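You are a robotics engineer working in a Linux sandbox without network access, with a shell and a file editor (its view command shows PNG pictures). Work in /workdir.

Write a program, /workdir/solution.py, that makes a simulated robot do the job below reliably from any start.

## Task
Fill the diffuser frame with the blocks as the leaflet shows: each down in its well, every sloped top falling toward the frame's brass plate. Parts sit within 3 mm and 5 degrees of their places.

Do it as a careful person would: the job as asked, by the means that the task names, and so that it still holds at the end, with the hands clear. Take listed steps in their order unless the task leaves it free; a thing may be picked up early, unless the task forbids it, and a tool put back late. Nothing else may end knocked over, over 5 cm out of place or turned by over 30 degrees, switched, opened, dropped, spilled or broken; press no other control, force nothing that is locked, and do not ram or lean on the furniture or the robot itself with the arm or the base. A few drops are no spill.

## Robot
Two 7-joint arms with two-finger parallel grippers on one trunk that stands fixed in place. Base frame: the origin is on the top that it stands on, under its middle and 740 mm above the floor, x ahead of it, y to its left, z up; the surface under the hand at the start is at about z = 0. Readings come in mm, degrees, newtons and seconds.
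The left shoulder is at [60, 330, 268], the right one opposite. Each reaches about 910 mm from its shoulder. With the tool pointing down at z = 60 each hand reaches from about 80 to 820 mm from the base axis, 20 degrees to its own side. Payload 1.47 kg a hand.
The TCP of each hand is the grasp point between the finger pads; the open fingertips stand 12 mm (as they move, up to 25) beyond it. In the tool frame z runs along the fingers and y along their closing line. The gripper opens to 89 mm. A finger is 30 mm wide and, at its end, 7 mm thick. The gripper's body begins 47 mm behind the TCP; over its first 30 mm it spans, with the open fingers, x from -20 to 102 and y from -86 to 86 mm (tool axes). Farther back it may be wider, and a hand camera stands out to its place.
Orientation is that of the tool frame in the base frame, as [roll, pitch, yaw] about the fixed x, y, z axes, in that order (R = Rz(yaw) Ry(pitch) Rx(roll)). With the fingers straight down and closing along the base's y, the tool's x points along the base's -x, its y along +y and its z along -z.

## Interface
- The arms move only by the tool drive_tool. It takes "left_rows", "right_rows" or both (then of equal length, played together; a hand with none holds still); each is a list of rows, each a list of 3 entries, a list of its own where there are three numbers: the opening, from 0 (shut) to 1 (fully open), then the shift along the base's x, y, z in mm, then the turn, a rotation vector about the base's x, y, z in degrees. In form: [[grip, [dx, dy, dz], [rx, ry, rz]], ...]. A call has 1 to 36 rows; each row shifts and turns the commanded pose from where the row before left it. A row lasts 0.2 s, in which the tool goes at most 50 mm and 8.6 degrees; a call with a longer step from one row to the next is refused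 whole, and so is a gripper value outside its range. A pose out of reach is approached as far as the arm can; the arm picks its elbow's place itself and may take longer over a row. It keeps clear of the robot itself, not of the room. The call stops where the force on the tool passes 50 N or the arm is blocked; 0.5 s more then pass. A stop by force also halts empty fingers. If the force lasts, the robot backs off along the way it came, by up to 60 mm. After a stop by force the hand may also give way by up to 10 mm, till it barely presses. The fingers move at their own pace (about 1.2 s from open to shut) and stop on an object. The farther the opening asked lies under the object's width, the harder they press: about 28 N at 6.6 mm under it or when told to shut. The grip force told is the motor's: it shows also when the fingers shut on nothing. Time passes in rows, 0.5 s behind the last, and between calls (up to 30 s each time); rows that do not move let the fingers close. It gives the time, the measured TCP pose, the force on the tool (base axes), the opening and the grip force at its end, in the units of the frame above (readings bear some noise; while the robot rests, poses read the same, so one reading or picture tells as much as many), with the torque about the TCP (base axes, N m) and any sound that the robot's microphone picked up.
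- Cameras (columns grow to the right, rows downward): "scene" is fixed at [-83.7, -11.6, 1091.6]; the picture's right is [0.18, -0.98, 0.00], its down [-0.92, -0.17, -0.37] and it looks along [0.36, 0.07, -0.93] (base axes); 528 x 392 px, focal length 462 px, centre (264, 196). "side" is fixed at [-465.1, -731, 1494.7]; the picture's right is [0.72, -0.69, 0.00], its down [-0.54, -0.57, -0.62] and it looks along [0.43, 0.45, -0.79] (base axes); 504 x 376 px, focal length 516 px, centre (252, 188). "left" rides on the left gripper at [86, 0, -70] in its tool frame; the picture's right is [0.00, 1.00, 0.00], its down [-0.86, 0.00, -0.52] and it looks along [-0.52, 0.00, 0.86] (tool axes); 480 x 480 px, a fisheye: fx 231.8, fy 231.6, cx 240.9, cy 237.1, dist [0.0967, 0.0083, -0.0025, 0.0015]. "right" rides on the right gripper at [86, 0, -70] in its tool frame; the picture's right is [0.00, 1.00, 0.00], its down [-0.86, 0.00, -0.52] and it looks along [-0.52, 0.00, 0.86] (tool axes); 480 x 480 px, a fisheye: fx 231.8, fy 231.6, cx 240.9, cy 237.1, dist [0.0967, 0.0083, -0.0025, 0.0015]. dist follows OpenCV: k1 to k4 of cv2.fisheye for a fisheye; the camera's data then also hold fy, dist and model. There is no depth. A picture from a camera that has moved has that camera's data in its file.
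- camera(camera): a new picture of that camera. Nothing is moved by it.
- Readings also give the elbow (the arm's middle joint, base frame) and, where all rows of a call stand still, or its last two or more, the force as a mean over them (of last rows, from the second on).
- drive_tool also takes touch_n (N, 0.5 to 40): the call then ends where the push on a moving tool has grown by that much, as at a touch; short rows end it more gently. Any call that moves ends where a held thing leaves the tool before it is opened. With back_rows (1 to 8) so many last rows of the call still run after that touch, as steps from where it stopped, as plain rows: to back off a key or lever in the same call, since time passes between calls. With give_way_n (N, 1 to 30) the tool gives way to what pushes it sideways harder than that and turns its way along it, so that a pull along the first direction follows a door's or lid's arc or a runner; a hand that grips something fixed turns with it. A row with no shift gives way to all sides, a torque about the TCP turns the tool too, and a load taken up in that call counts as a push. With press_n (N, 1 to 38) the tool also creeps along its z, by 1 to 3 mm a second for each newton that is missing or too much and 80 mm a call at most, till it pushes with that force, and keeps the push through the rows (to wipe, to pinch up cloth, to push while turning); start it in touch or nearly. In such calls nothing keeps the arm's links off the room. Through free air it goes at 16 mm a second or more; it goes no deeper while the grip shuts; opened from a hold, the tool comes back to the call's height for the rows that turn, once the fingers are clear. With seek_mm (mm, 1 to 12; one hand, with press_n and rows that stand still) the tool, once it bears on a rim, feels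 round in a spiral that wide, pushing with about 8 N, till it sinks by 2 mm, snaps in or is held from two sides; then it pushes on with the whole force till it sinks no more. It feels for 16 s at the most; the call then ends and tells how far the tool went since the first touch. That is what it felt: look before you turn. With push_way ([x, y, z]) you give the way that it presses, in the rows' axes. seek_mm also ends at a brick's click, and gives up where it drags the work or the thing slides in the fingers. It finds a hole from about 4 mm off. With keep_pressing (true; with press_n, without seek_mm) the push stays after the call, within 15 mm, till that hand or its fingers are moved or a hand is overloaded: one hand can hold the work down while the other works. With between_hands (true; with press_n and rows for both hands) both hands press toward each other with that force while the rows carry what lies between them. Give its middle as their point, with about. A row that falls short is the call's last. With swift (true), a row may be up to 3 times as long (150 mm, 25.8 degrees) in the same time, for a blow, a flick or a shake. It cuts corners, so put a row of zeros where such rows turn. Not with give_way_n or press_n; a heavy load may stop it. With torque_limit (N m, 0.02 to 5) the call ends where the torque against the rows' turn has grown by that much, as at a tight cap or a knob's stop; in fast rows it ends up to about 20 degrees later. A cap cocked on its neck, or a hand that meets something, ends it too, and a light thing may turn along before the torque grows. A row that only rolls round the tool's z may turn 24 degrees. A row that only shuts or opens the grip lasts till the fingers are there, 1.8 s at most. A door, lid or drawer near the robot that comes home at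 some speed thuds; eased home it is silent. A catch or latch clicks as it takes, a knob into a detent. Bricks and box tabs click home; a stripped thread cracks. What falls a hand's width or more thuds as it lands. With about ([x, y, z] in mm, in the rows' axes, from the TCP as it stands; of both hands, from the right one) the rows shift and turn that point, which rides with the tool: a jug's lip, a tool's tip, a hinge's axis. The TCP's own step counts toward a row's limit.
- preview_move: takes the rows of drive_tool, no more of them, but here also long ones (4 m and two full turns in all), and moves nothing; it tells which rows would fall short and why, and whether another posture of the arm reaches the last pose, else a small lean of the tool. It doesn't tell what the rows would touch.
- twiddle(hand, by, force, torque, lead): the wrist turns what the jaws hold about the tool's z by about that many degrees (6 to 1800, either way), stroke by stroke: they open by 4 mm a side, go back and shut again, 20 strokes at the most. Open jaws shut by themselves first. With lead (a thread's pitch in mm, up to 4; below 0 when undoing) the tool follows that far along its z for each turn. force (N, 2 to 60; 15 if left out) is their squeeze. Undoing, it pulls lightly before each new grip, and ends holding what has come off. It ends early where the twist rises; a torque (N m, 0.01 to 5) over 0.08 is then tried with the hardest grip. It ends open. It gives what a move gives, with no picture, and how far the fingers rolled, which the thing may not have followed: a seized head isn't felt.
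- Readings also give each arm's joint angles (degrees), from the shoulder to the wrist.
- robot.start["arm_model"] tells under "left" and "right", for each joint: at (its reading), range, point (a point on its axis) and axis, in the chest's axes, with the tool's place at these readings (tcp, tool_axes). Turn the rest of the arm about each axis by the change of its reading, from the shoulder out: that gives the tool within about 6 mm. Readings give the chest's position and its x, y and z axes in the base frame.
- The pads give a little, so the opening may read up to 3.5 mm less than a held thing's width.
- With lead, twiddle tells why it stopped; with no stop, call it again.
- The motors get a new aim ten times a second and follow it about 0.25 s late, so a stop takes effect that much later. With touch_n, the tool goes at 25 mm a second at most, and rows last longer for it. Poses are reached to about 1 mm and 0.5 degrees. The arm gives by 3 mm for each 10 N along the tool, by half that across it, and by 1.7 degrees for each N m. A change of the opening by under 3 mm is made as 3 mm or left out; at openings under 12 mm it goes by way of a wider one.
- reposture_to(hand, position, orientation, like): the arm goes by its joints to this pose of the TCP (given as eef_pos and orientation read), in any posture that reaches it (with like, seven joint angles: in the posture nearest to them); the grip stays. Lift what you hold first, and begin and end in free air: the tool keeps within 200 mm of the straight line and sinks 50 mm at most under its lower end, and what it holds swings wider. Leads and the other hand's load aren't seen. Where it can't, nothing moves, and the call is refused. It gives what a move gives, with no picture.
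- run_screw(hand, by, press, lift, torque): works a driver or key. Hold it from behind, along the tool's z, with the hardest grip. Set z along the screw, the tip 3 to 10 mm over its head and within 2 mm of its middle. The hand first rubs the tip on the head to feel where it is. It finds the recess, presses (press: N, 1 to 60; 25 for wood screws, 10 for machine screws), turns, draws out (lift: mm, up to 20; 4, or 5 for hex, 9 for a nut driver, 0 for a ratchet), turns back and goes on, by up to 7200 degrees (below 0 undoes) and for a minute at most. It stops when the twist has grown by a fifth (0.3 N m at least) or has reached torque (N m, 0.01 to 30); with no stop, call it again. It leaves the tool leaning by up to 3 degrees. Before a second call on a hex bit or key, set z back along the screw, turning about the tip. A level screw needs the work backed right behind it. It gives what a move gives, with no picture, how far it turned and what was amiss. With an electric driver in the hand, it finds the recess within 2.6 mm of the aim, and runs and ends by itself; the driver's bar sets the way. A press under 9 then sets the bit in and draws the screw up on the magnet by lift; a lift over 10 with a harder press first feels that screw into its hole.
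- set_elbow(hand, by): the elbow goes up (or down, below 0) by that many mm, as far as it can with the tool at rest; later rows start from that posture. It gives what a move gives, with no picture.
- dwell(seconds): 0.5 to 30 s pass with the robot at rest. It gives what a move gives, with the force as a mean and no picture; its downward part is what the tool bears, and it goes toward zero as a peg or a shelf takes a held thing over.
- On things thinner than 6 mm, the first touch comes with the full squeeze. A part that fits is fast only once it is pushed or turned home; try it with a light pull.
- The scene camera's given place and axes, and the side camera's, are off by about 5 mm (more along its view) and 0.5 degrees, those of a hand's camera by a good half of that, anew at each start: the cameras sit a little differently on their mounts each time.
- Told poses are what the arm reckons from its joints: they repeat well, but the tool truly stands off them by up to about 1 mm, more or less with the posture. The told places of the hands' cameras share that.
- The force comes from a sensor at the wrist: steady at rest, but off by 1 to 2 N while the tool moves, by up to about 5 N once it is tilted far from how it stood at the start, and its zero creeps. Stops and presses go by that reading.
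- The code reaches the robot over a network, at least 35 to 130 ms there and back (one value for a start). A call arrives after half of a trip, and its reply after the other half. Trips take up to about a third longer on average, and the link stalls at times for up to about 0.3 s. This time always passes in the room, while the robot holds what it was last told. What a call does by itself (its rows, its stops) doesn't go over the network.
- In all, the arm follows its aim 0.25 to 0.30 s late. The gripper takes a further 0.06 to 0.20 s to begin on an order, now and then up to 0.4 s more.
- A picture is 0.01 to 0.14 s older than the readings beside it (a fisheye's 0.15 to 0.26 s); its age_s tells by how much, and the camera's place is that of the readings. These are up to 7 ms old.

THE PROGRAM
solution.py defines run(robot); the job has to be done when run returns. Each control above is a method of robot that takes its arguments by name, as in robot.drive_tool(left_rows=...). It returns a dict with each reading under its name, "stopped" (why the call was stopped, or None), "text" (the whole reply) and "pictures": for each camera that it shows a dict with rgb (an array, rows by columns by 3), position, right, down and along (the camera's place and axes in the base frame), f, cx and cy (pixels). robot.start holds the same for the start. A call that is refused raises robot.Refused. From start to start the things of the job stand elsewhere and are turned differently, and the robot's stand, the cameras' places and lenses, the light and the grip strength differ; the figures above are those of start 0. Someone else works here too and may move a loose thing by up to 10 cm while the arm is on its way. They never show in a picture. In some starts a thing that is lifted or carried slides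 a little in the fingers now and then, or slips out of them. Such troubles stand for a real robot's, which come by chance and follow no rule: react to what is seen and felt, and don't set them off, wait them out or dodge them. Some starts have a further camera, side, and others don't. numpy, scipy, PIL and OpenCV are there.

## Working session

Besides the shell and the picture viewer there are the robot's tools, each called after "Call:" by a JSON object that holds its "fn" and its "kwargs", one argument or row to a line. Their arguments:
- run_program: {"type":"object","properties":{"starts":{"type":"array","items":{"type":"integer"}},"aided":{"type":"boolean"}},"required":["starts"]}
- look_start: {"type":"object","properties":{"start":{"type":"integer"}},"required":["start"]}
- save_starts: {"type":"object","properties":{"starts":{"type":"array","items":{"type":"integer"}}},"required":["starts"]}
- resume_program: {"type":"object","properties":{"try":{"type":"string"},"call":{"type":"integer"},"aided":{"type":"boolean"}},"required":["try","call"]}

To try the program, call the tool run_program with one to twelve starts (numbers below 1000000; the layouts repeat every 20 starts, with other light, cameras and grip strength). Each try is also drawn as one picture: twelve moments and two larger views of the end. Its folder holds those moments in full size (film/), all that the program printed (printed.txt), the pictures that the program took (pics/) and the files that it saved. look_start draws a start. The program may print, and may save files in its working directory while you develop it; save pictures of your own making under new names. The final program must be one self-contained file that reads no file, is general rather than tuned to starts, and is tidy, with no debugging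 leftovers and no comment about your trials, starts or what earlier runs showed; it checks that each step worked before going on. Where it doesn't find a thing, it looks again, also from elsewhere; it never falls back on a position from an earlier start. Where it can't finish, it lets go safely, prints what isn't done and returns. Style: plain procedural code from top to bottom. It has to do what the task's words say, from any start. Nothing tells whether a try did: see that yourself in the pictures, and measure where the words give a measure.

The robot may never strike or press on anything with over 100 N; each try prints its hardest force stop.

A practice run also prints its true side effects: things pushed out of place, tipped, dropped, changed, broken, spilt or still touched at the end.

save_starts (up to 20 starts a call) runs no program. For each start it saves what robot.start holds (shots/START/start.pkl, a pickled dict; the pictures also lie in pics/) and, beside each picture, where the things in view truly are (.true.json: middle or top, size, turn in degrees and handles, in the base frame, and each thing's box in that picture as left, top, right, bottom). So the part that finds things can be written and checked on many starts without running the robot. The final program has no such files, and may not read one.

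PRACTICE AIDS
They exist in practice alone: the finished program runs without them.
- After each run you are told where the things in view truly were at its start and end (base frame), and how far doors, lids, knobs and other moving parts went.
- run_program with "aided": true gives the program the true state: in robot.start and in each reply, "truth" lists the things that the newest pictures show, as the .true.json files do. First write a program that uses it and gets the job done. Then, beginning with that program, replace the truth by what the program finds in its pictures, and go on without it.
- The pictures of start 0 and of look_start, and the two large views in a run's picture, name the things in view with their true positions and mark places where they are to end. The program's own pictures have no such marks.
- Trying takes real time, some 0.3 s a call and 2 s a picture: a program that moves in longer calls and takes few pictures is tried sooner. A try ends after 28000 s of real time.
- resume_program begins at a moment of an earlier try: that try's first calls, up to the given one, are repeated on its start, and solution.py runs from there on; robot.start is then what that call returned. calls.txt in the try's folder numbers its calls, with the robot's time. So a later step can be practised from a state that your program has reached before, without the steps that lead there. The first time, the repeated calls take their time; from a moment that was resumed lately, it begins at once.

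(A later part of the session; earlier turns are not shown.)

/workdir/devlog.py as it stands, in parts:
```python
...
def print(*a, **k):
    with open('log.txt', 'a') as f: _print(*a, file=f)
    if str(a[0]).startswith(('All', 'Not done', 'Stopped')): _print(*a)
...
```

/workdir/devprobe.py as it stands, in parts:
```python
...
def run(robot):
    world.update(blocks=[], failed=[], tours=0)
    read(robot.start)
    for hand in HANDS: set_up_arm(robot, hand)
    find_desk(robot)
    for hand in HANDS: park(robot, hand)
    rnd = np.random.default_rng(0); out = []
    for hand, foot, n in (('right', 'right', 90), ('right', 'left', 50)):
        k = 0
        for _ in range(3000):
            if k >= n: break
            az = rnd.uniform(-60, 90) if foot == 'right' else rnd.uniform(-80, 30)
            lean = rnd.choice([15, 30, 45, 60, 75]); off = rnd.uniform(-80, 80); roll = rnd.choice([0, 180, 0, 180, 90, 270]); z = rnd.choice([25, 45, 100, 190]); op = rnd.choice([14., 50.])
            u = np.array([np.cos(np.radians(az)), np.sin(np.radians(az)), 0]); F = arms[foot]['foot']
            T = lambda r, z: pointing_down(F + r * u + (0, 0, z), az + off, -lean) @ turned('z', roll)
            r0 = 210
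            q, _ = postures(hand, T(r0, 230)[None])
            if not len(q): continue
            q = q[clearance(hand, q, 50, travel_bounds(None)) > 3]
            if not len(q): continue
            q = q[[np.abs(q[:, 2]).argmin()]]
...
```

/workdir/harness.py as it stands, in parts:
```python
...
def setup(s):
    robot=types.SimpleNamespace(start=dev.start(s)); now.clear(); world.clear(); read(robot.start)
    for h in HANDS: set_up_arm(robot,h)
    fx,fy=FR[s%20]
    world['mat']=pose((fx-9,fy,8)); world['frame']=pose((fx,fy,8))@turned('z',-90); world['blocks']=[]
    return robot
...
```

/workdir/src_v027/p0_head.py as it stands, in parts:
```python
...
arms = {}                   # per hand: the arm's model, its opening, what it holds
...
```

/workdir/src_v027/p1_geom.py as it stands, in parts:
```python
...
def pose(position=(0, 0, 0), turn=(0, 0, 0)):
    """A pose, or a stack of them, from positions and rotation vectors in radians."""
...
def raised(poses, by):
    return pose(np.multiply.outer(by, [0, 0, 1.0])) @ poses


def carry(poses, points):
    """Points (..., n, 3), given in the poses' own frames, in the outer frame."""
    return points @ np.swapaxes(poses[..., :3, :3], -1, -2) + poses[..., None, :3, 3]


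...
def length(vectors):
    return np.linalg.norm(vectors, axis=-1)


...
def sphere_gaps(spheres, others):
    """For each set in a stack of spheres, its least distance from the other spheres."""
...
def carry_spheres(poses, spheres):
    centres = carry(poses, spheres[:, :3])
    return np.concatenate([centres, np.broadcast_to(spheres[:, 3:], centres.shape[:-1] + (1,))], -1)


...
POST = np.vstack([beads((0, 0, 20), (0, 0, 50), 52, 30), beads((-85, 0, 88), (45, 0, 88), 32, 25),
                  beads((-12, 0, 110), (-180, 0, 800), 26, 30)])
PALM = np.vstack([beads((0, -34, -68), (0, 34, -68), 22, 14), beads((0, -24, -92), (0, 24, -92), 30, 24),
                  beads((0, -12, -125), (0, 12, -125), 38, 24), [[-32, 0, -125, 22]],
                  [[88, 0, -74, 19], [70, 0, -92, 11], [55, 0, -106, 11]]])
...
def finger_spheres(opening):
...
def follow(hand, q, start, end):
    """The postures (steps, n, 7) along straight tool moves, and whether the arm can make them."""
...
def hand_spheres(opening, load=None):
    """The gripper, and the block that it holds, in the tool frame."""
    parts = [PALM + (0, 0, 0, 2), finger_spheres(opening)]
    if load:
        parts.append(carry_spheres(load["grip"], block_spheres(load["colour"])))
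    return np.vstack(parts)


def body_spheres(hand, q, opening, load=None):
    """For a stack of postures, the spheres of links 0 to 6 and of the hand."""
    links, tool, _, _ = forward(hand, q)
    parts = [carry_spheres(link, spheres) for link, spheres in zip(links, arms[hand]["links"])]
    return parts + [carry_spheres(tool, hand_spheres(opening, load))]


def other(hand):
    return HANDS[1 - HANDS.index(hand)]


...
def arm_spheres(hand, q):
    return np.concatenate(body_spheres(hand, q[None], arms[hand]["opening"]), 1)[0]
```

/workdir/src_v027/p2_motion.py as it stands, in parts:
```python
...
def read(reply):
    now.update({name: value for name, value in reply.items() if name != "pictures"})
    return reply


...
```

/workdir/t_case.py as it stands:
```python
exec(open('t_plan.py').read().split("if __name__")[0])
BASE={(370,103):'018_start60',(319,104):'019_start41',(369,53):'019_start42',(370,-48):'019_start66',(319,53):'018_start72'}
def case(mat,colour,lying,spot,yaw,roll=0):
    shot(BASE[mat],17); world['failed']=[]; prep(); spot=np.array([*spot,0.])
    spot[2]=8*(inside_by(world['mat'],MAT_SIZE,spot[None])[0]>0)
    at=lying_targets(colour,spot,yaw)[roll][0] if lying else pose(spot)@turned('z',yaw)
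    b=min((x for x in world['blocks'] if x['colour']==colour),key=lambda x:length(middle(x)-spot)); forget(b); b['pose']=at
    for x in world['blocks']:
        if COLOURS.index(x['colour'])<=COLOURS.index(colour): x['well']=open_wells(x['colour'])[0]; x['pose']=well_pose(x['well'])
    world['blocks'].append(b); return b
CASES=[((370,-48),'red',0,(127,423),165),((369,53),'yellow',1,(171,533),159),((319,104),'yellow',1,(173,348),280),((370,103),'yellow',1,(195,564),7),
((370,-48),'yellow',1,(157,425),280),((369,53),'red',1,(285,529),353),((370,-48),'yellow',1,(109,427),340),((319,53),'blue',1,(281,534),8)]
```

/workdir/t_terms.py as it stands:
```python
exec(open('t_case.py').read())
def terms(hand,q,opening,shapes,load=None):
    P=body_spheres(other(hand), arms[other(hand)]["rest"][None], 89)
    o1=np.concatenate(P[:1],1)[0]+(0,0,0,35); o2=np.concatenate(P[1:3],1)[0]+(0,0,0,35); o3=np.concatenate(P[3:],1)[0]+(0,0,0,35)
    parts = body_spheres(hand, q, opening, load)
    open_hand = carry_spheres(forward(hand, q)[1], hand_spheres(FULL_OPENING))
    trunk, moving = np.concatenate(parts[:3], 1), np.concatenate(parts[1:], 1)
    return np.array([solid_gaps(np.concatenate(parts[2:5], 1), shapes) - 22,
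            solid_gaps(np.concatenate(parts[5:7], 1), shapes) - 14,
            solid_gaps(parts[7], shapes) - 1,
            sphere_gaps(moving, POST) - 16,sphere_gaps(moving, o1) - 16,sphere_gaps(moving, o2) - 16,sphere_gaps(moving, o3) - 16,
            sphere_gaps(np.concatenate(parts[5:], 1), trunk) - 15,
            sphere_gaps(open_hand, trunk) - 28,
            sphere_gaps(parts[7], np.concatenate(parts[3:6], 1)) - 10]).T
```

Call:
{"fn": "run_program", "kwargs": {
  "starts": [0],
  "aided": true
}}

```text
start 0: the program ran to its end; ended at 624 s after 378 calls; force stops 0; side effects: none; picture: runs/028_start0/film.png
truly, at the start (base frame, mm): diffuser block middle [274.0, -93.0, 31.0], turned -94.0 degrees; diffuser block middle [369.0, 382.0, 44.0], turned 89.0 degrees; diffuser block middle [369.0, -178.0, 56.0], turned 6.0 degrees; diffuser block middle [369.0, 297.0, 31.0], turned -175.0 degrees; diffuser block middle [369.0, -263.0, 44.0], turned -90.0 degrees; diffuser block middle [464.0, -93.0, 44.0], turned 2.0 degrees; diffuser block middle [245.0, -308.0, 69.0], turned 31.0 degrees; diffuser block middle [274.0, 382.0, 31.0], turned -93.0 degrees; diffuser block middle [464.0, 382.0, 69.0], turned -6.0 degrees; diffuser block middle [464.0, -178.0, 56.0], turned -177.0 degrees; diffuser block middle [369.0, 467.0, 56.0], turned -94.0 degrees; diffuser block middle [274.0, 297.0, 31.0], turned -174.0 degrees; diffuser block middle [137.0, -149.0, 20.0], turned 174.0 degrees; diffuser block middle [249.0, 577.0, 20.0], turned 6.0 degrees; diffuser block middle [369.0, -93.0, 31.0], turned -180.0 degrees; diffuser frame middle [378.0, 102.0, 22.0], turned -90.0 degrees
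truly, at the end (base frame, mm): diffuser block middle [274.0, -93.0, 31.0], turned -94.0 degrees; diffuser block middle [369.0, 382.0, 44.0], turned 89.0 degrees; diffuser block middle [369.0, -178.0, 56.0], turned 6.0 degrees; diffuser block middle [369.0, 297.0, 31.0], turned -175.0 degrees; diffuser block middle [369.0, -263.0, 44.0], turned -90.0 degrees; diffuser block middle [464.0, -93.0, 44.0], turned 2.0 degrees; diffuser block middle [245.0, -308.0, 69.0], turned 31.0 degrees; diffuser block middle [274.0, 382.0, 31.0], turned -93.0 degrees; diffuser block middle [464.0, 382.0, 69.0], turned -6.0 degrees; diffuser block middle [464.0, -178.0, 56.0], turned -177.0 degrees; diffuser block middle [369.0, 467.0, 56.0], turned -94.0 degrees; diffuser block middle [274.0, 297.0, 31.0], turned -174.0 degrees; diffuser block middle [137.0, -149.0, 20.0], turned 174.0 degrees; diffuser block middle [249.0, 577.0, 20.0], turned 6.0 degrees; diffuser block middle [369.0, -93.0, 31.0], turned -180.0 degrees; diffuser frame middle [378.0, 102.0, 22.0], turned -90.0 degrees
140
```

```bash
cd /workdir && export OMP_NUM_THREADS=1 OPENBLAS_NUM_THREADS=1 && cat > t_probe.py <<'E'
exec(open('t_terms.py').read()); import re
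setup(0); R=pickle.load(open('runs/028_start0/probe.pkl','rb')); D=[]
for r in R:
    m=re.search(r'\(row (\d+): ([^;]*);',r['text']); h=r['hand']; arms[other(h)]['rest']=r['rest']
    if not m: D.append((r,None,'none',None)); continue
    row=int(m[1]); S=r['start']; A=raised(S,(r['z']-230)*min(row-0.5,5)/5); B=pose(-5*r['u']*max(row-5.5,0))@A
    p,g=follow(h,r['q'][None],S[None],A[None]); p,g2=follow(h,p[-1],A[None],B[None])
    r['B']=B; r['qq']=p[-1]; D.append((r,row,m[2],terms(h,p[-1],r['op'],[])[0]))
if __name__=='__main__':
  import collections; print(collections.Counter((r['foot'],w) for r,_,w,_ in D))
  for foot,cols in (('right',[7,8]),('left',[3,4,5,6])):
    L=[(T[cols].min(),r,row,w,T) for r,row,w,T in D if r['foot']==foot and T is not None and 'body' in w or r['foot']==foot and T is not None and 'other' in w]
    L.sort(key=lambda x:x[0]); print(foot,len(L),np.round([x[0] for x in L]).astype(int).tolist())
    for v,r,row,w,T in L[:5]+L[-9:]: print('  %4.0f az%4.0f lean%3d off%4.0f roll%4d z%4d op%3d row%3d'%(v,r['az'],r['lean'],r['off'],r['roll'],r['z'],r['op'],row),T[3:].round().astype(int),w[:40])
E
python t_probe.py
```

```text
Counter({('right', "the arm would meet the robot's body"): 90, ('left', "the arm would meet the robot's body"): 30, ('left', 'the arm would meet the other arm'): 20})
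right 90 [-40, -37, -35, -35, -35, -32, -30, -29, -28, -27, -26, -25, -24, -23, -23, -22, -21, -20, -20, -19, -19, -19, -19, -19, -18, -17, -17, -17, -17, -16, -16, -16, -16, -16, -16, -15, -15, -15, -14, -14, -13, -13, -13, -12, -12, -12, -12, -11, -10, -10, -9, -9, -8, -8, -8, -8, -7, -7, -6, -5, -5, -4, -4, -4, -4, -3, -3, -3, -3, -3, -2, -1, -1, -1, 0, 1, 2, 3, 4, 4, 4, 5, 6, 6, 7, 8, 12, 14, 16, 19]
   -40 az  58 lean 15 off -44 roll 180 z 190 op 50 row 25 [177 399 320 413 -27 -40  51] the arm would meet the robot's body
   -37 az  74 lean 15 off -55 roll 180 z 190 op 14 row 25 [156 395 317 385 -24 -37  50] the arm would meet the robot's body
   -35 az  25 lean 30 off  64 roll   0 z 190 op 14 row 29 [169 399 288 351  -1 -35  51] the arm would meet the robot's body
   -35 az  20 lean 15 off  -2 roll 270 z 190 op 14 row 26 [188 434 352 439  -4 -35  48] the arm would meet the robot's body
   -35 az -47 lean 60 off  68 roll 180 z 190 op 14 row 29 [182 456 352 396   8 -35  52] the arm would meet the robot's body
     5 az  13 lean 60 off  69 roll 270 z 100 op 14 row 27 [124 297 223 345  18   5  48] the arm would meet the robot's body
     6 az -48 lean 30 off   3 roll   0 z 190 op 14 row 29 [ 88 431 293 284   6  10  54] the arm would meet the robot's body
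     6 az -12 lean 45 off -38 roll 270 z  45 op 50 row 23 [214 465 369 423  23   6  48] the arm would meet the robot's body
     7 az  42 lean 30 off  12 roll   0 z 100 op 50 row 28 [157 393 297 383  11   7  54] the arm would meet the robot's body
     8 az -38 lean 60 off  38 roll   0 z  45 op 50 row 23 [205 460 371 437  19   8  54] the arm would meet the robot's body
    12 az -13 lean 60 off  -1 roll   0 z 100 op 14 row 27 [197 456 361 414  12  21  54] the arm would meet the robot's body
    14 az -49 lean 60 off  13 roll   0 z  45 op 14 row 26 [211 464 376 446  14  15  54] the arm would meet the robot's body
    16 az  -6 lean 60 off   7 roll   0 z 100 op 14 row 26 [199 457 363 417  16  21  54] the arm would meet the robot's body
    19 az  -3 lean 45 off  -2 roll   0 z  45 op 50 row 26 [195 456 358 409  19  23  54] the arm would meet the robot's body
left 50 [-50, -49, -49, -46, -45, -45, -41, -40, -39, -39, -39, -39, -39, -39, -39, -39, -39, -38, -38, -37, -37, -37, -37, -36, -34, -34, -34, -33, -32, -32, -32, -32, -31, -30, -29, -29, -28, -28, -28, -28, -27, -27, -26, -26, -24, -23, -23, -22, -21, -19]
   -50 az -78 lean 60 off  49 roll   0 z  25 op 14 row 30 [113 -50  53 150 190 378  51] the arm would meet the robot's body
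   -49 az -70 lean 60 off  49 roll 180 z 190 op 50 row 25 [152 -18 -49  78 192 340  49] the arm would meet the other arm
   -49 az -71 lean 60 off  35 roll 180 z  25 op 14 row 30 [100 -49  -5 162 186 379  51] the arm would meet the robot's body
   -46 az -44 lean 45 off   6 roll 180 z  25 op 14 row 29 [129 -46 -24 119 192 408  49] the arm would meet the robot's body
   -45 az -46 lean 45 off  47 roll 180 z  25 op 14 row 29 [145 -45 -22  40 221 400  50] the arm would meet the robot's body
   -27 az -28 lean 30 off -25 roll   0 z  45 op 50 row 26 [139 -27  -1  84 193 421  48] the arm would meet the robot's body
   -26 az -40 lean 75 off  32 roll 180 z 100 op 14 row 27 [152 -26   6  95 221 363  50] the arm would meet the robot's body
   -26 az -70 lean 45 off  23 roll 180 z  45 op 14 row 27 [ 89 -26 -22 167 175 380  50] the arm would meet the robot's body
   -24 az -46 lean 30 off  31 roll   0 z 100 op 14 row 27 [153 -23 -24  16 207 397  49] the arm would meet the robot's body
   -23 az -29 lean 60 off -42 roll   0 z  45 op 14 row 26 [ 85 -23  54 170 183 395  52] the arm would meet the robot's body
   -23 az -18 lean 60 off  10 roll   0 z 100 op 50 row 27 [146 -23  14  35 225 376  49] the arm would meet the robot's body
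   -22 az -42 lean 60 off  -8 roll  90 z  25 op 50 row 25 [ 99 -22  41 173 184 372  49] the arm would meet the robot's body
   -21 az -14 lean 75 off -33 roll 270 z 100 op 14 row 26 [162 -21  12 131 195 410  50] the arm would meet the robot's body
   -19 az -35 lean 15 off -10 roll 270 z  25 op 50 row 20 [137 -19  -6  65 200 423  53] the arm would meet the robot's body
```

```bash
cd /workdir && export OMP_NUM_THREADS=1 OPENBLAS_NUM_THREADS=1 && cat > t_probe2.py <<'E'
exec(open('t_probe.py').read().split("if __name__")[0])
from scipy.optimize import least_squares
S=[(r,row,w,T) for r,row,w,T in D if 'body' in w and row>6]
print(len(S))
B=np.array([r['B'] for r,*_ in S]); F=np.array([arms[r['foot']]['foot'] for r,*_ in S]); Z=np.array([r['z'] for r,*_ in S])
def seg(points,p):
    d=points-F[:,None]; dz=np.maximum(d[...,2]-p[0],0)
    return np.hypot(length(d[...,:2]),dz)
def parts(p):
    A=carry(B,np.linspace((0,0,p[1]),(0,0,-160),12)); C=carry(B,np.array([[p[3],0,p[4]]])); Y=carry(B,np.linspace((0,-p[6],p[7]),(0,p[6],p[7]),9)); Y2=carry(B,np.linspace((0,-p[9],p[10]),(0,p[9],p[10]),9))
    return np.c_[seg(A,p).min(1)-p[2],seg(C,p).min(1)-p[5],seg(Y,p).min(1)-p[8],seg(Y2,p).min(1)-p[11]]
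rnd=np.random.default_rng(0); best=None
for k in range(40):
    p0=np.array([150,-10,110,80,-70,95,50,-60,95,40,0,85])+rnd.normal(0,15,12)
    s=least_squares(lambda p:parts(p).min(1),p0,loss='soft_l1',f_scale=2)
    if best is None or s.cost<best.cost: best=s
print(best.x.round(),best.cost); P=parts(best.x); print(np.sort(P.min(1)).round().astype(int).tolist(), np.bincount(P.argmin(1)))
for i in np.argsort(-np.abs(P.min(1)))[:12]:
    r=S[i][0]; print('  %s az%4.0f lean%3d off%4.0f roll%4d z%4d op%3d'%(r['foot'],r['az'],r['lean'],r['off'],r['roll'],r['z'],r['op']),P[i].round())
E
python t_probe2.py
```

```text
120
[ 268.   33.   72.   82.  -64.   82.   49. -148.  127.   17.    4.   92.] 947.0892940369371
[-19, -17, -17, -16, -16, -15, -13, -13, -11, -11, -11, -9, -9, -8, -8, -7, -7, -7, -7, -6, -6, -6, -6, -6, -6, -5, -5, -5, -4, -4, -4, -4, -4, -4, -3, -3, -3, -3, -3, -2, -2, -2, -2, -2, -2, -1, -1, -1, -1, -1, -1, -1, -1, -1, -1, -1, 0, 0, 0, 0, 0, 0, 0, 0, 0, 1, 1, 1, 1, 1, 1, 1, 1, 1, 1, 2, 2, 2, 2, 2, 2, 3, 3, 3, 3, 3, 3, 3, 3, 4, 4, 5, 5, 5, 5, 6, 6, 6, 6, 6, 7, 7, 7, 7, 7, 7, 7, 8, 8, 8, 8, 9, 10, 11, 11, 12, 12, 12, 18, 19] [15  9 10 86]
  right az -12 lean 45 off -38 roll 270 z  45 op 50 [ 33. 130.  56.  19.]
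  left az -78 lean 60 off  49 roll   0 z  25 op 14 [  0.  85.  59. -19.]
  right az -38 lean 60 off  38 roll   0 z  45 op 50 [ 29. 125.  99.  18.]
  right az -28 lean 30 off -44 roll   0 z 190 op 14 [  4.  94.  19. -17.]
  right az -47 lean 60 off  68 roll 180 z 190 op 14 [ 14.  19.  39. -17.]
  left az -71 lean 60 off  35 roll 180 z  25 op 14 [ -6.  18.  73. -16.]
  right az  25 lean 30 off  64 roll   0 z 190 op 14 [ 15.  84.   2. -16.]
  right az  65 lean 45 off -56 roll 180 z 100 op 14 [ 10.   4.  32. -15.]
  left az -46 lean 45 off  47 roll 180 z  25 op 14 [  7.   3.  41. -13.]
  right az -42 lean 45 off  49 roll 180 z 190 op 14 [  8.   7.  42. -13.]
  right az  -3 lean 45 off  -2 roll   0 z  45 op 50 [ 12. 129.  85.  13.]
  right az -25 lean 45 off  23 roll  90 z  25 op 50 [ 25. 118.  57.  12.]
```

```bash
cd /workdir && export OMP_NUM_THREADS=1 OPENBLAS_NUM_THREADS=1 && cat > t_probe3.py <<'E'
exec(open('t_probe.py').read().split("if __name__")[0])
from scipy.optimize import least_squares
for foot in ('right','left'):
  for zs in ((25,45),(100,),(190,)):
    S=[(r,row,w,T) for r,row,w,T in D if 'body' in w and row>6 and r['foot']==foot and r['z'] in zs]
    if not S: continue
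    print(foot,zs,len(S))
    for r,row,w,T in sorted(S,key=lambda s:(s[0]['roll']%180,s[0]['lean'])) if zs==(25,45) else []:
        B=r['B']; F=arms[foot]['foot']; o=[]
        for sp in (finger_spheres(r['op']),finger_spheres(89),PALM[:-3],PALM[-3:]):
            c=carry_spheres(B,sp); d=length(c[:,:2]-F[:2])-c[:,3]; o.append('%4.0f@%3.0f'%(d.min(),c[d.argmin(),2]))
        print('  az%4.0f lean%3d off%4.0f roll%4d z%3d op%3d tcp r%4.0f'%(r['az'],r['lean'],r['off'],r['roll'],r['z'],r['op'],length((B[:3,3]-F)[:2])),*o)
E
python t_probe3.py
```

```text
right (25, 45) 32
  az  12 lean 30 off  48 roll 180 z 25 op 50 tcp r 112   74@ 14   65@ 23   97@ 84   71@133
  az  48 lean 30 off  41 roll   0 z 25 op 50 tcp r 103   65@ 14   61@ 23   94@ 84  179@ 89
  az  32 lean 30 off -41 roll   0 z 25 op 50 tcp r 107   70@ 14   66@ 23   98@ 84  184@ 90
  az  65 lean 30 off -40 roll 180 z 45 op 50 tcp r 107   70@ 34   67@ 44  100@104   62@153
  az  61 lean 30 off -20 roll   0 z 45 op 14 tcp r  97   70@ 31   74@ 42  103@103  184@109
  az  54 lean 45 off   5 roll   0 z 25 op 50 tcp r  88   65@ 19   79@ 27  114@ 73  183@ 15
  az  -3 lean 45 off  -2 roll   0 z 45 op 50 tcp r 107   85@ 39   99@ 47  133@ 93  203@ 35
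  az  40 lean 45 off -58 roll   0 z 45 op 50 tcp r 117   77@ 39   66@ 47  106@ 93  184@ 35
  az -41 lean 45 off -19 roll   0 z 25 op 14 tcp r  93   63@ 18   71@ 27  114@ 73  186@ 16
  az -49 lean 60 off  13 roll   0 z 45 op 14 tcp r 107   77@ 44   90@ 51  142@ 79  195@  6
  az -38 lean 60 off  38 roll   0 z 45 op 50 tcp r 122   83@ 45   83@ 51  139@ 79  199@  6
  az -47 lean 30 off  46 roll  90 z 45 op 14 tcp r 102   76@ 31   62@ 61   83@121  167@137
  az -39 lean 30 off  51 roll  90 z 25 op 50 tcp r 108   75@ 22   71@ 41   88@101  173@117
  az -42 lean 30 off  29 roll 270 z 45 op 50 tcp r 118   78@ 42   69@ 61  100@121  124@109
  az  44 lean 30 off  52 roll 270 z 25 op 14 tcp r 102   77@ 11   66@ 41   83@101   82@ 89
  az   5 lean 30 off  18 roll  90 z 25 op 14 tcp r 113   81@ 97   61@ 41   95@101  171@ 89
  az -59 lean 30 off  28 roll  90 z 25 op 50 tcp r 108   68@ 22   59@ 41   90@100  171@116
  az -40 lean 45 off   4 roll  90 z 45 op 14 tcp r 108   81@ 36   63@ 72  110@117  167@ 97
  az   6 lean 45 off  -0 roll 270 z 25 op 14 tcp r 103   76@ 17   58@ 52  104@ 97  159@ 77
  az -38 lean 45 off  62 roll 270 z 45 op 50 tcp r 103   76@ 51   76@ 73   94@117   81@ 98
  az  16 lean 45 off  66 roll  90 z 25 op 14 tcp r  98   75@ 17   74@ 53   87@ 98  173@101
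  az  47 lean 45 off -25 roll 270 z 45 op 14 tcp r 107   77@ 37   62@ 72  107@117  182@ 97
  az -25 lean 45 off  23 roll  90 z 25 op 50 tcp r 117   77@ 31   72@ 52  118@ 97  190@ 78
  az -12 lean 45 off -38 roll 270 z 45 op 50 tcp r 123   85@ 51   81@ 73  121@117  202@ 97
  az  25 lean 45 off -12 roll 270 z 25 op 50 tcp r 118   78@ 31   72@ 53  120@ 97  182@ 78
  az   8 lean 45 off  24 roll 270 z 45 op 14 tcp r 112   82@ 37   67@ 73  113@117  142@ 98
  az -51 lean 60 off -66 roll  90 z 45 op 14 tcp r 103   80@ 43   78@ 82  103@108   87@ 81
  az  16 lean 60 off -65 roll  90 z 25 op 50 tcp r 102   78@ 40   78@ 62  104@ 89   88@ 63
  az  -1 lean 60 off  68 roll 270 z 25 op 14 tcp r 103   80@ 23   80@ 62  103@ 89   84@ 62
  az  28 lean 60 off -58 roll  90 z 25 op 14 tcp r  98   72@ 23   70@ 62  103@ 89   97@ 63
  az   2 lean 75 off -78 roll  90 z 25 op 14 tcp r  98   80@ 31   80@ 69  101@ 76   73@ 44
  az  36 lean 75 off   9 roll  90 z 25 op 14 tcp r 103   74@ 29   76@ 69  137@ 75  183@ 44
right (100,) 21
right (190,) 37
left (25, 45) 20
  az -27 lean 30 off -33 roll 180 z 45 op 14 tcp r 113   85@ 32   76@ 43  109@104   64@153
  az -28 lean 30 off -25 roll   0 z 45 op 50 tcp r 108   76@ 34   79@ 43  110@104  193@109
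  az -46 lean 45 off  47 roll 180 z 25 op 14 tcp r  92   65@ 18   48@ 27   94@ 73   67@140
  az -70 lean 45 off  23 roll 180 z 45 op 14 tcp r 103   72@ 38   76@ 47  121@ 93   74@159
  az -44 lean 45 off   6 roll 180 z 25 op 14 tcp r  93   65@ 18   83@ 27  119@ 73   64@139
  az -71 lean 60 off  35 roll 180 z 25 op 14 tcp r  87   57@ 25   54@ 32  110@ 60   86@139
  az -57 lean 60 off -10 roll   0 z 45 op 50 tcp r  97   70@ 45   84@ 51  133@ 79  186@  6
  az -53 lean 60 off  25 roll   0 z 25 op 14 tcp r  93   61@ 25   66@ 31  121@ 59  177@-14
  az -31 lean 60 off   4 roll 180 z 25 op 50 tcp r  97   73@ 25   88@ 31  134@ 59   98@138
  az -61 lean 60 off -23 roll   0 z 45 op 50 tcp r 103   69@ 45   77@ 51  132@ 79  187@  5
  az -29 lean 60 off -42 roll   0 z 45 op 14 tcp r 108   79@ 44   66@ 51  122@ 79  182@  5
  az -78 lean 60 off  49 roll   0 z 25 op 14 tcp r  88   61@ 24   43@ 31   99@ 59  159@-15
  az -28 lean 75 off -18 roll 180 z 25 op 50 tcp r 107   76@ 32   88@ 35  146@ 43  136@129
  az -62 lean 75 off  18 roll 180 z 45 op 14 tcp r 102   72@ 51   83@ 54  141@ 62  131@149
  az -68 lean 75 off  41 roll 180 z 45 op 50 tcp r 108   69@ 51   69@ 54  129@ 62  129@149
  az -35 lean 15 off -10 roll 270 z 25 op 50 tcp r 137   79@101   70@ 92  101@100  170@128
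  az -76 lean 60 off  51 roll 270 z 45 op 14 tcp r  93   65@ 43   61@ 82  102@108  105@ 82
  az -41 lean 60 off  15 roll  90 z 25 op 14 tcp r 102   72@ 23   64@ 62  121@ 88  180@ 62
  az -51 lean 60 off -28 roll 270 z 25 op 14 tcp r  98   67@ 23   60@ 62  114@ 88  182@ 62
  az -42 lean 60 off  -8 roll  90 z 25 op 50 tcp r 112   76@ 39   75@ 62  132@ 88  171@ 62
left (100,) 10
```

```bash
cd /workdir && export OMP_NUM_THREADS=1 OPENBLAS_NUM_THREADS=1 && cat > t_probe3.py <<'E'
exec(open('t_probe.py').read().split("if __name__")[0])
from scipy.optimize import least_squares
pc=lambda v:np.percentile(v,[0,10,25,50,75,90,100]).round().astype(int).tolist()
for foot in ('right','left'):
  S=[(r,row,w,T) for r,row,w,T in D if row>6 and r['foot']==foot]
  for zs in ((25,45),(100,),(190,)):
    V=[]
    for r,row,w,T in S:
        if r['z'] not in zs: continue
        q=r['qq']; P=body_spheres('right',q,r['op'])
        trunk=np.concatenate(P[:3],1) if foot=='right' else arm_spheres('left',r['rest'])[None]
        V.append([sphere_gaps(carry_spheres(r['B'][None],hand_spheres(o)),trunk)[0] for o in (r['op'],50,89)]+[sphere_gaps(np.concatenate(P[5:7],1),trunk)[0]])
    V=np.array(V); print(foot,zs,len(V),'actual',pc(V[:,0]),'50',pc(V[:,1]),'89',pc(V[:,2]),'wrist',pc(V[:,3])[:3])
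# fit: offset base column, hand spheres at the actual opening
S=[(r,row,w,T) for r,row,w,T in D if 'body' in w and row>6]
for name,op in (('actual',None),('50',50),('89',89)):
  for foot in ('right','left'):
    H=[carry_spheres(r['B'],hand_spheres(op or r['op']))-np.append(arms[r['foot']]['foot'],0) for r,*_ in S if r['foot']==foot and r['z']<150]
    def f(p): return np.array([(np.hypot(h[:,0]-p[0],h[:,1]-p[1])-h[:,3]-np.interp(h[:,2],[0,30,60,100,160,220],p[2:])).min() for h in H])
    s=least_squares(lambda p:np.r_[f(p),0.05*np.diff(p[2:])],[0,0,75,75,75,75,75,75],loss='soft_l1',f_scale=2); print(name,foot,s.x.round(),pc(f(s.x)))
E
python t_probe3.py
```

```text
right (25, 45) 32 actual [4, 8, 13, 21, 28, 32, 38] 50 [4, 8, 14, 21, 25, 31, 38] 89 [9, 12, 16, 23, 29, 34, 51] wrist [44, 53, 66]
right (100,) 21 actual [13, 18, 23, 27, 31, 34, 34] 50 [6, 13, 17, 25, 28, 33, 34] 89 [-4, 9, 14, 21, 26, 35, 49] wrist [53, 69, 74]
right (190,) 37 actual [-12, 5, 12, 15, 19, 23, 35] 50 [-12, 2, 7, 12, 16, 22, 29] 89 [-12, -7, 2, 9, 14, 24, 38] wrist [67, 70, 77]
left (25, 45) 24 actual [1, 5, 13, 18, 25, 28, 43] 50 [-5, -2, 15, 19, 23, 28, 43] 89 [-5, 6, 15, 21, 30, 33, 43] wrist [12, 14, 50]
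left (100,) 16 actual [12, 12, 16, 21, 24, 28, 30] 50 [12, 12, 16, 19, 22, 26, 28] 89 [12, 12, 15, 19, 27, 33, 42] wrist [16, 32, 49]
left (190,) 10 actual [2, 9, 12, 12, 17, 21, 23] 50 [2, 6, 10, 13, 16, 21, 23] 89 [-5, 0, 2, 8, 12, 22, 23] wrist [47, 59, 63]
actual right [16.  0. 45. 65. 70. 63. 44. 44.] [-8, -3, -1, 0, 1, 3, 4]
actual left [15. -2. 31. 63. 64. 60. 45. 46.] [-5, -3, -1, 0, 1, 2, 5]
50 right [18. -1. 50. 60. 65. 58. 47. 42.] [-13, -7, -3, 0, 3, 5, 6]
50 left [  2.   9. -12.  72.  76.  75.  64.  66.] [-9, -6, -3, 0, 3, 8, 10]
89 right [ 9. -3. 56. 63. 66. 61. 65. 49.] [-21, -11, -4, 0, 5, 15, 28]
89 left [-28.  53.  92. 118. 133. 120. 124. 115.] [-15, -13, -4, 0, 6, 13, 28]
```

```bash
cd /workdir && sed -e "s/(('right', 'right', 90), ('right', 'left', 50))/(('right', 'right', 60), ('left', 'left', 50), ('left', 'right', 30))/" -e "s/az = rnd.uniform(-60, 90) if foot == 'right' else rnd.uniform(-80, 30)/az = (rnd.choice([-1, 1]) * rnd.uniform(60, 150) if hand == 'right' else rnd.uniform(-150, 100)) if foot == hand else rnd.uniform(-30, 110)/" -e "s/rnd.choice(\[25, 45, 100, 190\])/rnd.choice([25, 25, 45, 70, 100, 140])/" -e "s/default_rng(0)/default_rng(1)/" devprobe.py > devprobe2.py && cat src/p*.py devprobe2.py > solution.py && grep -n "az = \|for hand, foot" devprobe2.py
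```

```text
10:    for hand, foot, n in (('right', 'right', 60), ('left', 'left', 50), ('left', 'right', 30)):
14:            az = (rnd.choice([-1, 1]) * rnd.uniform(60, 150) if hand == 'right' else rnd.uniform(-150, 100)) if foot == hand else rnd.uniform(-30, 110)
```

Call:
{"fn": "run_program", "kwargs": {
  "starts": [0],
  "aided": true
}}

```text
start 0: the program ran to its end; ended at 818 s after 445 calls; force stops 0; side effects: none; picture: runs/029_start0/film.png
truly, at the start (base frame, mm): diffuser block middle [274.0, -93.0, 31.0], turned -94.0 degrees; diffuser block middle [369.0, 382.0, 44.0], turned 89.0 degrees; diffuser block middle [369.0, -178.0, 56.0], turned 6.0 degrees; diffuser block middle [369.0, 297.0, 31.0], turned -175.0 degrees; diffuser block middle [369.0, -263.0, 44.0], turned -90.0 degrees; diffuser block middle [464.0, -93.0, 44.0], turned 2.0 degrees; diffuser block middle [245.0, -308.0, 69.0], turned 31.0 degrees; diffuser block middle [274.0, 382.0, 31.0], turned -93.0 degrees; diffuser block middle [464.0, 382.0, 69.0], turned -6.0 degrees; diffuser block middle [464.0, -178.0, 56.0], turned -177.0 degrees; diffuser block middle [369.0, 467.0, 56.0], turned -94.0 degrees; diffuser block middle [274.0, 297.0, 31.0], turned -174.0 degrees; diffuser block middle [137.0, -149.0, 20.0], turned 174.0 degrees; diffuser block middle [249.0, 577.0, 20.0], turned 6.0 degrees; diffuser block middle [369.0, -93.0, 31.0], turned -180.0 degrees; diffuser frame middle [378.0, 102.0, 22.0], turned -90.0 degrees
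truly, at the end (base frame, mm): diffuser block middle [274.0, -93.0, 31.0], turned -94.0 degrees; diffuser block middle [369.0, 382.0, 44.0], turned 89.0 degrees; diffuser block middle [369.0, -178.0, 56.0], turned 6.0 degrees; diffuser block middle [369.0, 297.0, 31.0], turned -175.0 degrees; diffuser block middle [369.0, -263.0, 44.0], turned -90.0 degrees; diffuser block middle [464.0, -93.0, 44.0], turned 2.0 degrees; diffuser block middle [245.0, -308.0, 69.0], turned 31.0 degrees; diffuser block middle [274.0, 382.0, 31.0], turned -93.0 degrees; diffuser block middle [464.0, 382.0, 69.0], turned -6.0 degrees; diffuser block middle [464.0, -178.0, 56.0], turned -177.0 degrees; diffuser block middle [369.0, 467.0, 56.0], turned -94.0 degrees; diffuser block middle [274.0, 297.0, 31.0], turned -174.0 degrees; diffuser block middle [137.0, -149.0, 20.0], turned 174.0 degrees; diffuser block middle [249.0, 577.0, 20.0], turned 6.0 degrees; diffuser block middle [369.0, -93.0, 31.0], turned -180.0 degrees; diffuser frame middle [378.0, 102.0, 22.0], turned -90.0 degrees
140
```

```bash
cd /workdir && export OMP_NUM_THREADS=1 OPENBLAS_NUM_THREADS=1 && sed -i "s#R=pickle.load(open('runs/028_start0/probe.pkl','rb'))#R=sum((pickle.load(open(f,'rb')) for f in sorted(glob.glob('runs/*/probe.pkl'))),[])#" t_probe.py && cat > t_probe3.py <<'E'
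exec(open('t_probe.py').read().split("if __name__")[0])
from scipy.optimize import least_squares
import collections; print(collections.Counter((r['hand'],r['foot'],w) for r,_,w,_ in D))
pc=lambda v:np.percentile(v,[0,5,25,50,75,95,100]).round().astype(int).tolist()
S=[(r,row,w,T) for r,row,w,T in D if row and row>6 and ('body' in w or 'other' in w or 'itself' in w)]
H=[];G=[];PO=[]
for r,row,w,T in S:
    h=r['hand']; P=body_spheres(h,r['qq'],r['op']); M=np.concatenate(P[5:],1)
    H.append(M[0]-np.append(arms[r['foot']]['foot'],0))
    trunk=np.concatenate(P[1:3],1) if r['foot']==h else np.concatenate(body_spheres(r['foot'],r['rest'][None],89)[1:],1)
    if r['foot']!=h: M=np.concatenate(P[2:],1)
    G.append(sphere_gaps(M,trunk)[0]); PO.append(sphere_gaps(np.concatenate(P[2:],1),POST)[0])
G=np.array(G); PO=np.array(PO); own=np.array([r['foot']==r['hand'] for r,*_ in S])
def parts(p):
    g=np.array([[sphere_gaps(h,np.array([[p[k],0,p[k+1],p[k+2]]])) for k in (0,3,6)] for h in H])
    return np.c_[g,np.where(own,G-p[9],G-p[10]),PO-p[11]]
s=least_squares(lambda p:parts(p).min(1),[15,60,70,-45,50,70,0,130,62,15,15,10],loss='soft_l1',f_scale=2); print(s.x.round(1)); P=parts(s.x); m=P.min(1); a=P.argmin(1)
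for k in range(5):
    for o in (True,False):
        if ((a==k)&(own==o)).any(): print(k,'own' if o else 'oth',((a==k)&(own==o)).sum(),pc(m[(a==k)&(own==o)]))
for i in np.argsort(-m)[:14]:
    r=S[i][0]; print('  %s>%s az%4.0f lean%3d off%4.0f roll%4d z%4d op%3d row%d'%(r['hand'],r['foot'],r['az'],r['lean'],r['off'],r['roll'],r['z'],r['op'],S[i][1]),P[i].round(),S[i][2][18:])
print([(r['hand'],r['foot'],round(r['az']),row,w[18:],int(T[3:].min())) for r,row,w,T in D if row and row<=6])
E
python t_probe3.py
```

```text
Traceback (most recent call last):
  File "/workdir/t_probe3.py", line 1, in <module>
    exec(open('t_probe.py').read().split("if __name__")[0])
    ~~~~^^^^^^^^^^^^^^^^^^^^^^^^^^^^^^^^^^^^^^^^^^^^^^^^^^^
  File "<string>", line 4, in <module>
KeyError: 'hand'
```

```bash
cd /workdir && export OMP_NUM_THREADS=1 OPENBLAS_NUM_THREADS=1 && sed -i "s#runs/\*/probe.pkl#runs/02[89]*/probe.pkl#" t_probe.py && python t_probe3.py
```

```text
Counter({('right', 'right', "the arm would meet the robot's body"): 150, ('left', 'left', "the arm would meet the robot's body"): 50, ('right', 'left', "the arm would meet the robot's body"): 30, ('left', 'right', "the arm would meet the robot's body"): 22, ('right', 'left', 'the arm would meet the other arm'): 20, ('left', 'right', 'the arm would meet the other arm'): 8})
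[ 16.9  61.7  68.8 -22.2  62.9  70.3   3.8 123.4  66.2  15.   12.9   7.2]
0 own 84 [-5, -4, -1, 1, 2, 4, 6]
0 oth 46 [-7, -5, -3, -1, 0, 2, 5]
1 own 37 [-6, -4, -2, 0, 2, 5, 7]
1 oth 1 [-2, -2, -2, -2, -2, -2, -2]
2 own 28 [-11, -6, -1, 0, 2, 5, 7]
2 oth 5 [-5, -5, -3, -2, 0, 2, 3]
3 own 51 [-27, -15, -3, 0, 5, 10, 20]
3 oth 28 [-34, -9, -1, -1, 3, 9, 14]
  right>right az  66 lean 15 off  35 roll   0 z 190 op 14 row26 [ 64.  73.  28.  20. 126.]  the robot's body
  right>right az -42 lean 15 off  20 roll   0 z 190 op 14 row27 [58. 74. 23. 18. 81.]  the robot's body
  left>right az  83 lean 15 off  34 roll   0 z 140 op 14 row14 [85. 88. 77. 14. 40.]  the other arm
  right>right az  74 lean 15 off  41 roll   0 z 190 op 14 row27 [ 63.  69.  25.  12. 106.]  the robot's body
  right>left az -41 lean 30 off  16 roll   0 z 190 op 14 row26 [ 63.  79.  27.  10. 184.]  the other arm
  right>right az -47 lean 60 off  68 roll 180 z 190 op 14 row29 [ 55.  66.  18.   8. 191.]  the robot's body
  right>right az   2 lean 30 off  34 roll  90 z 190 op 50 row26 [ 65.  82.  24.   7. 197.]  the robot's body
  right>right az 113 lean 45 off  62 roll 180 z  70 op 14 row26 [ 21.   7.  23.  21. 113.]  the robot's body
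  right>left az -64 lean 30 off   1 roll 270 z 190 op 50 row13 [108. 119.  80.   7. 130.]  the other arm
  right>right az 128 lean 30 off  15 roll   0 z 100 op 50 row24 [37.  7. 32. 62. 96.]  the robot's body
  left>left az  10 lean 75 off  10 roll 180 z 140 op 14 row27 [ 18.  47.   7.  20. 199.]  the robot's body
  left>left az -52 lean 75 off  23 roll  90 z 140 op 50 row28 [ 13.  34.   7.   6. 125.]  the robot's body
  right>left az -54 lean 45 off -18 roll 180 z 100 op 50 row20 [36. 50. 42.  6. 84.]  the other arm
  left>left az -72 lean 45 off  -5 roll 270 z  25 op 14 row29 [ 6. 15. 16. 52. 70.]  the robot's body
[]
```

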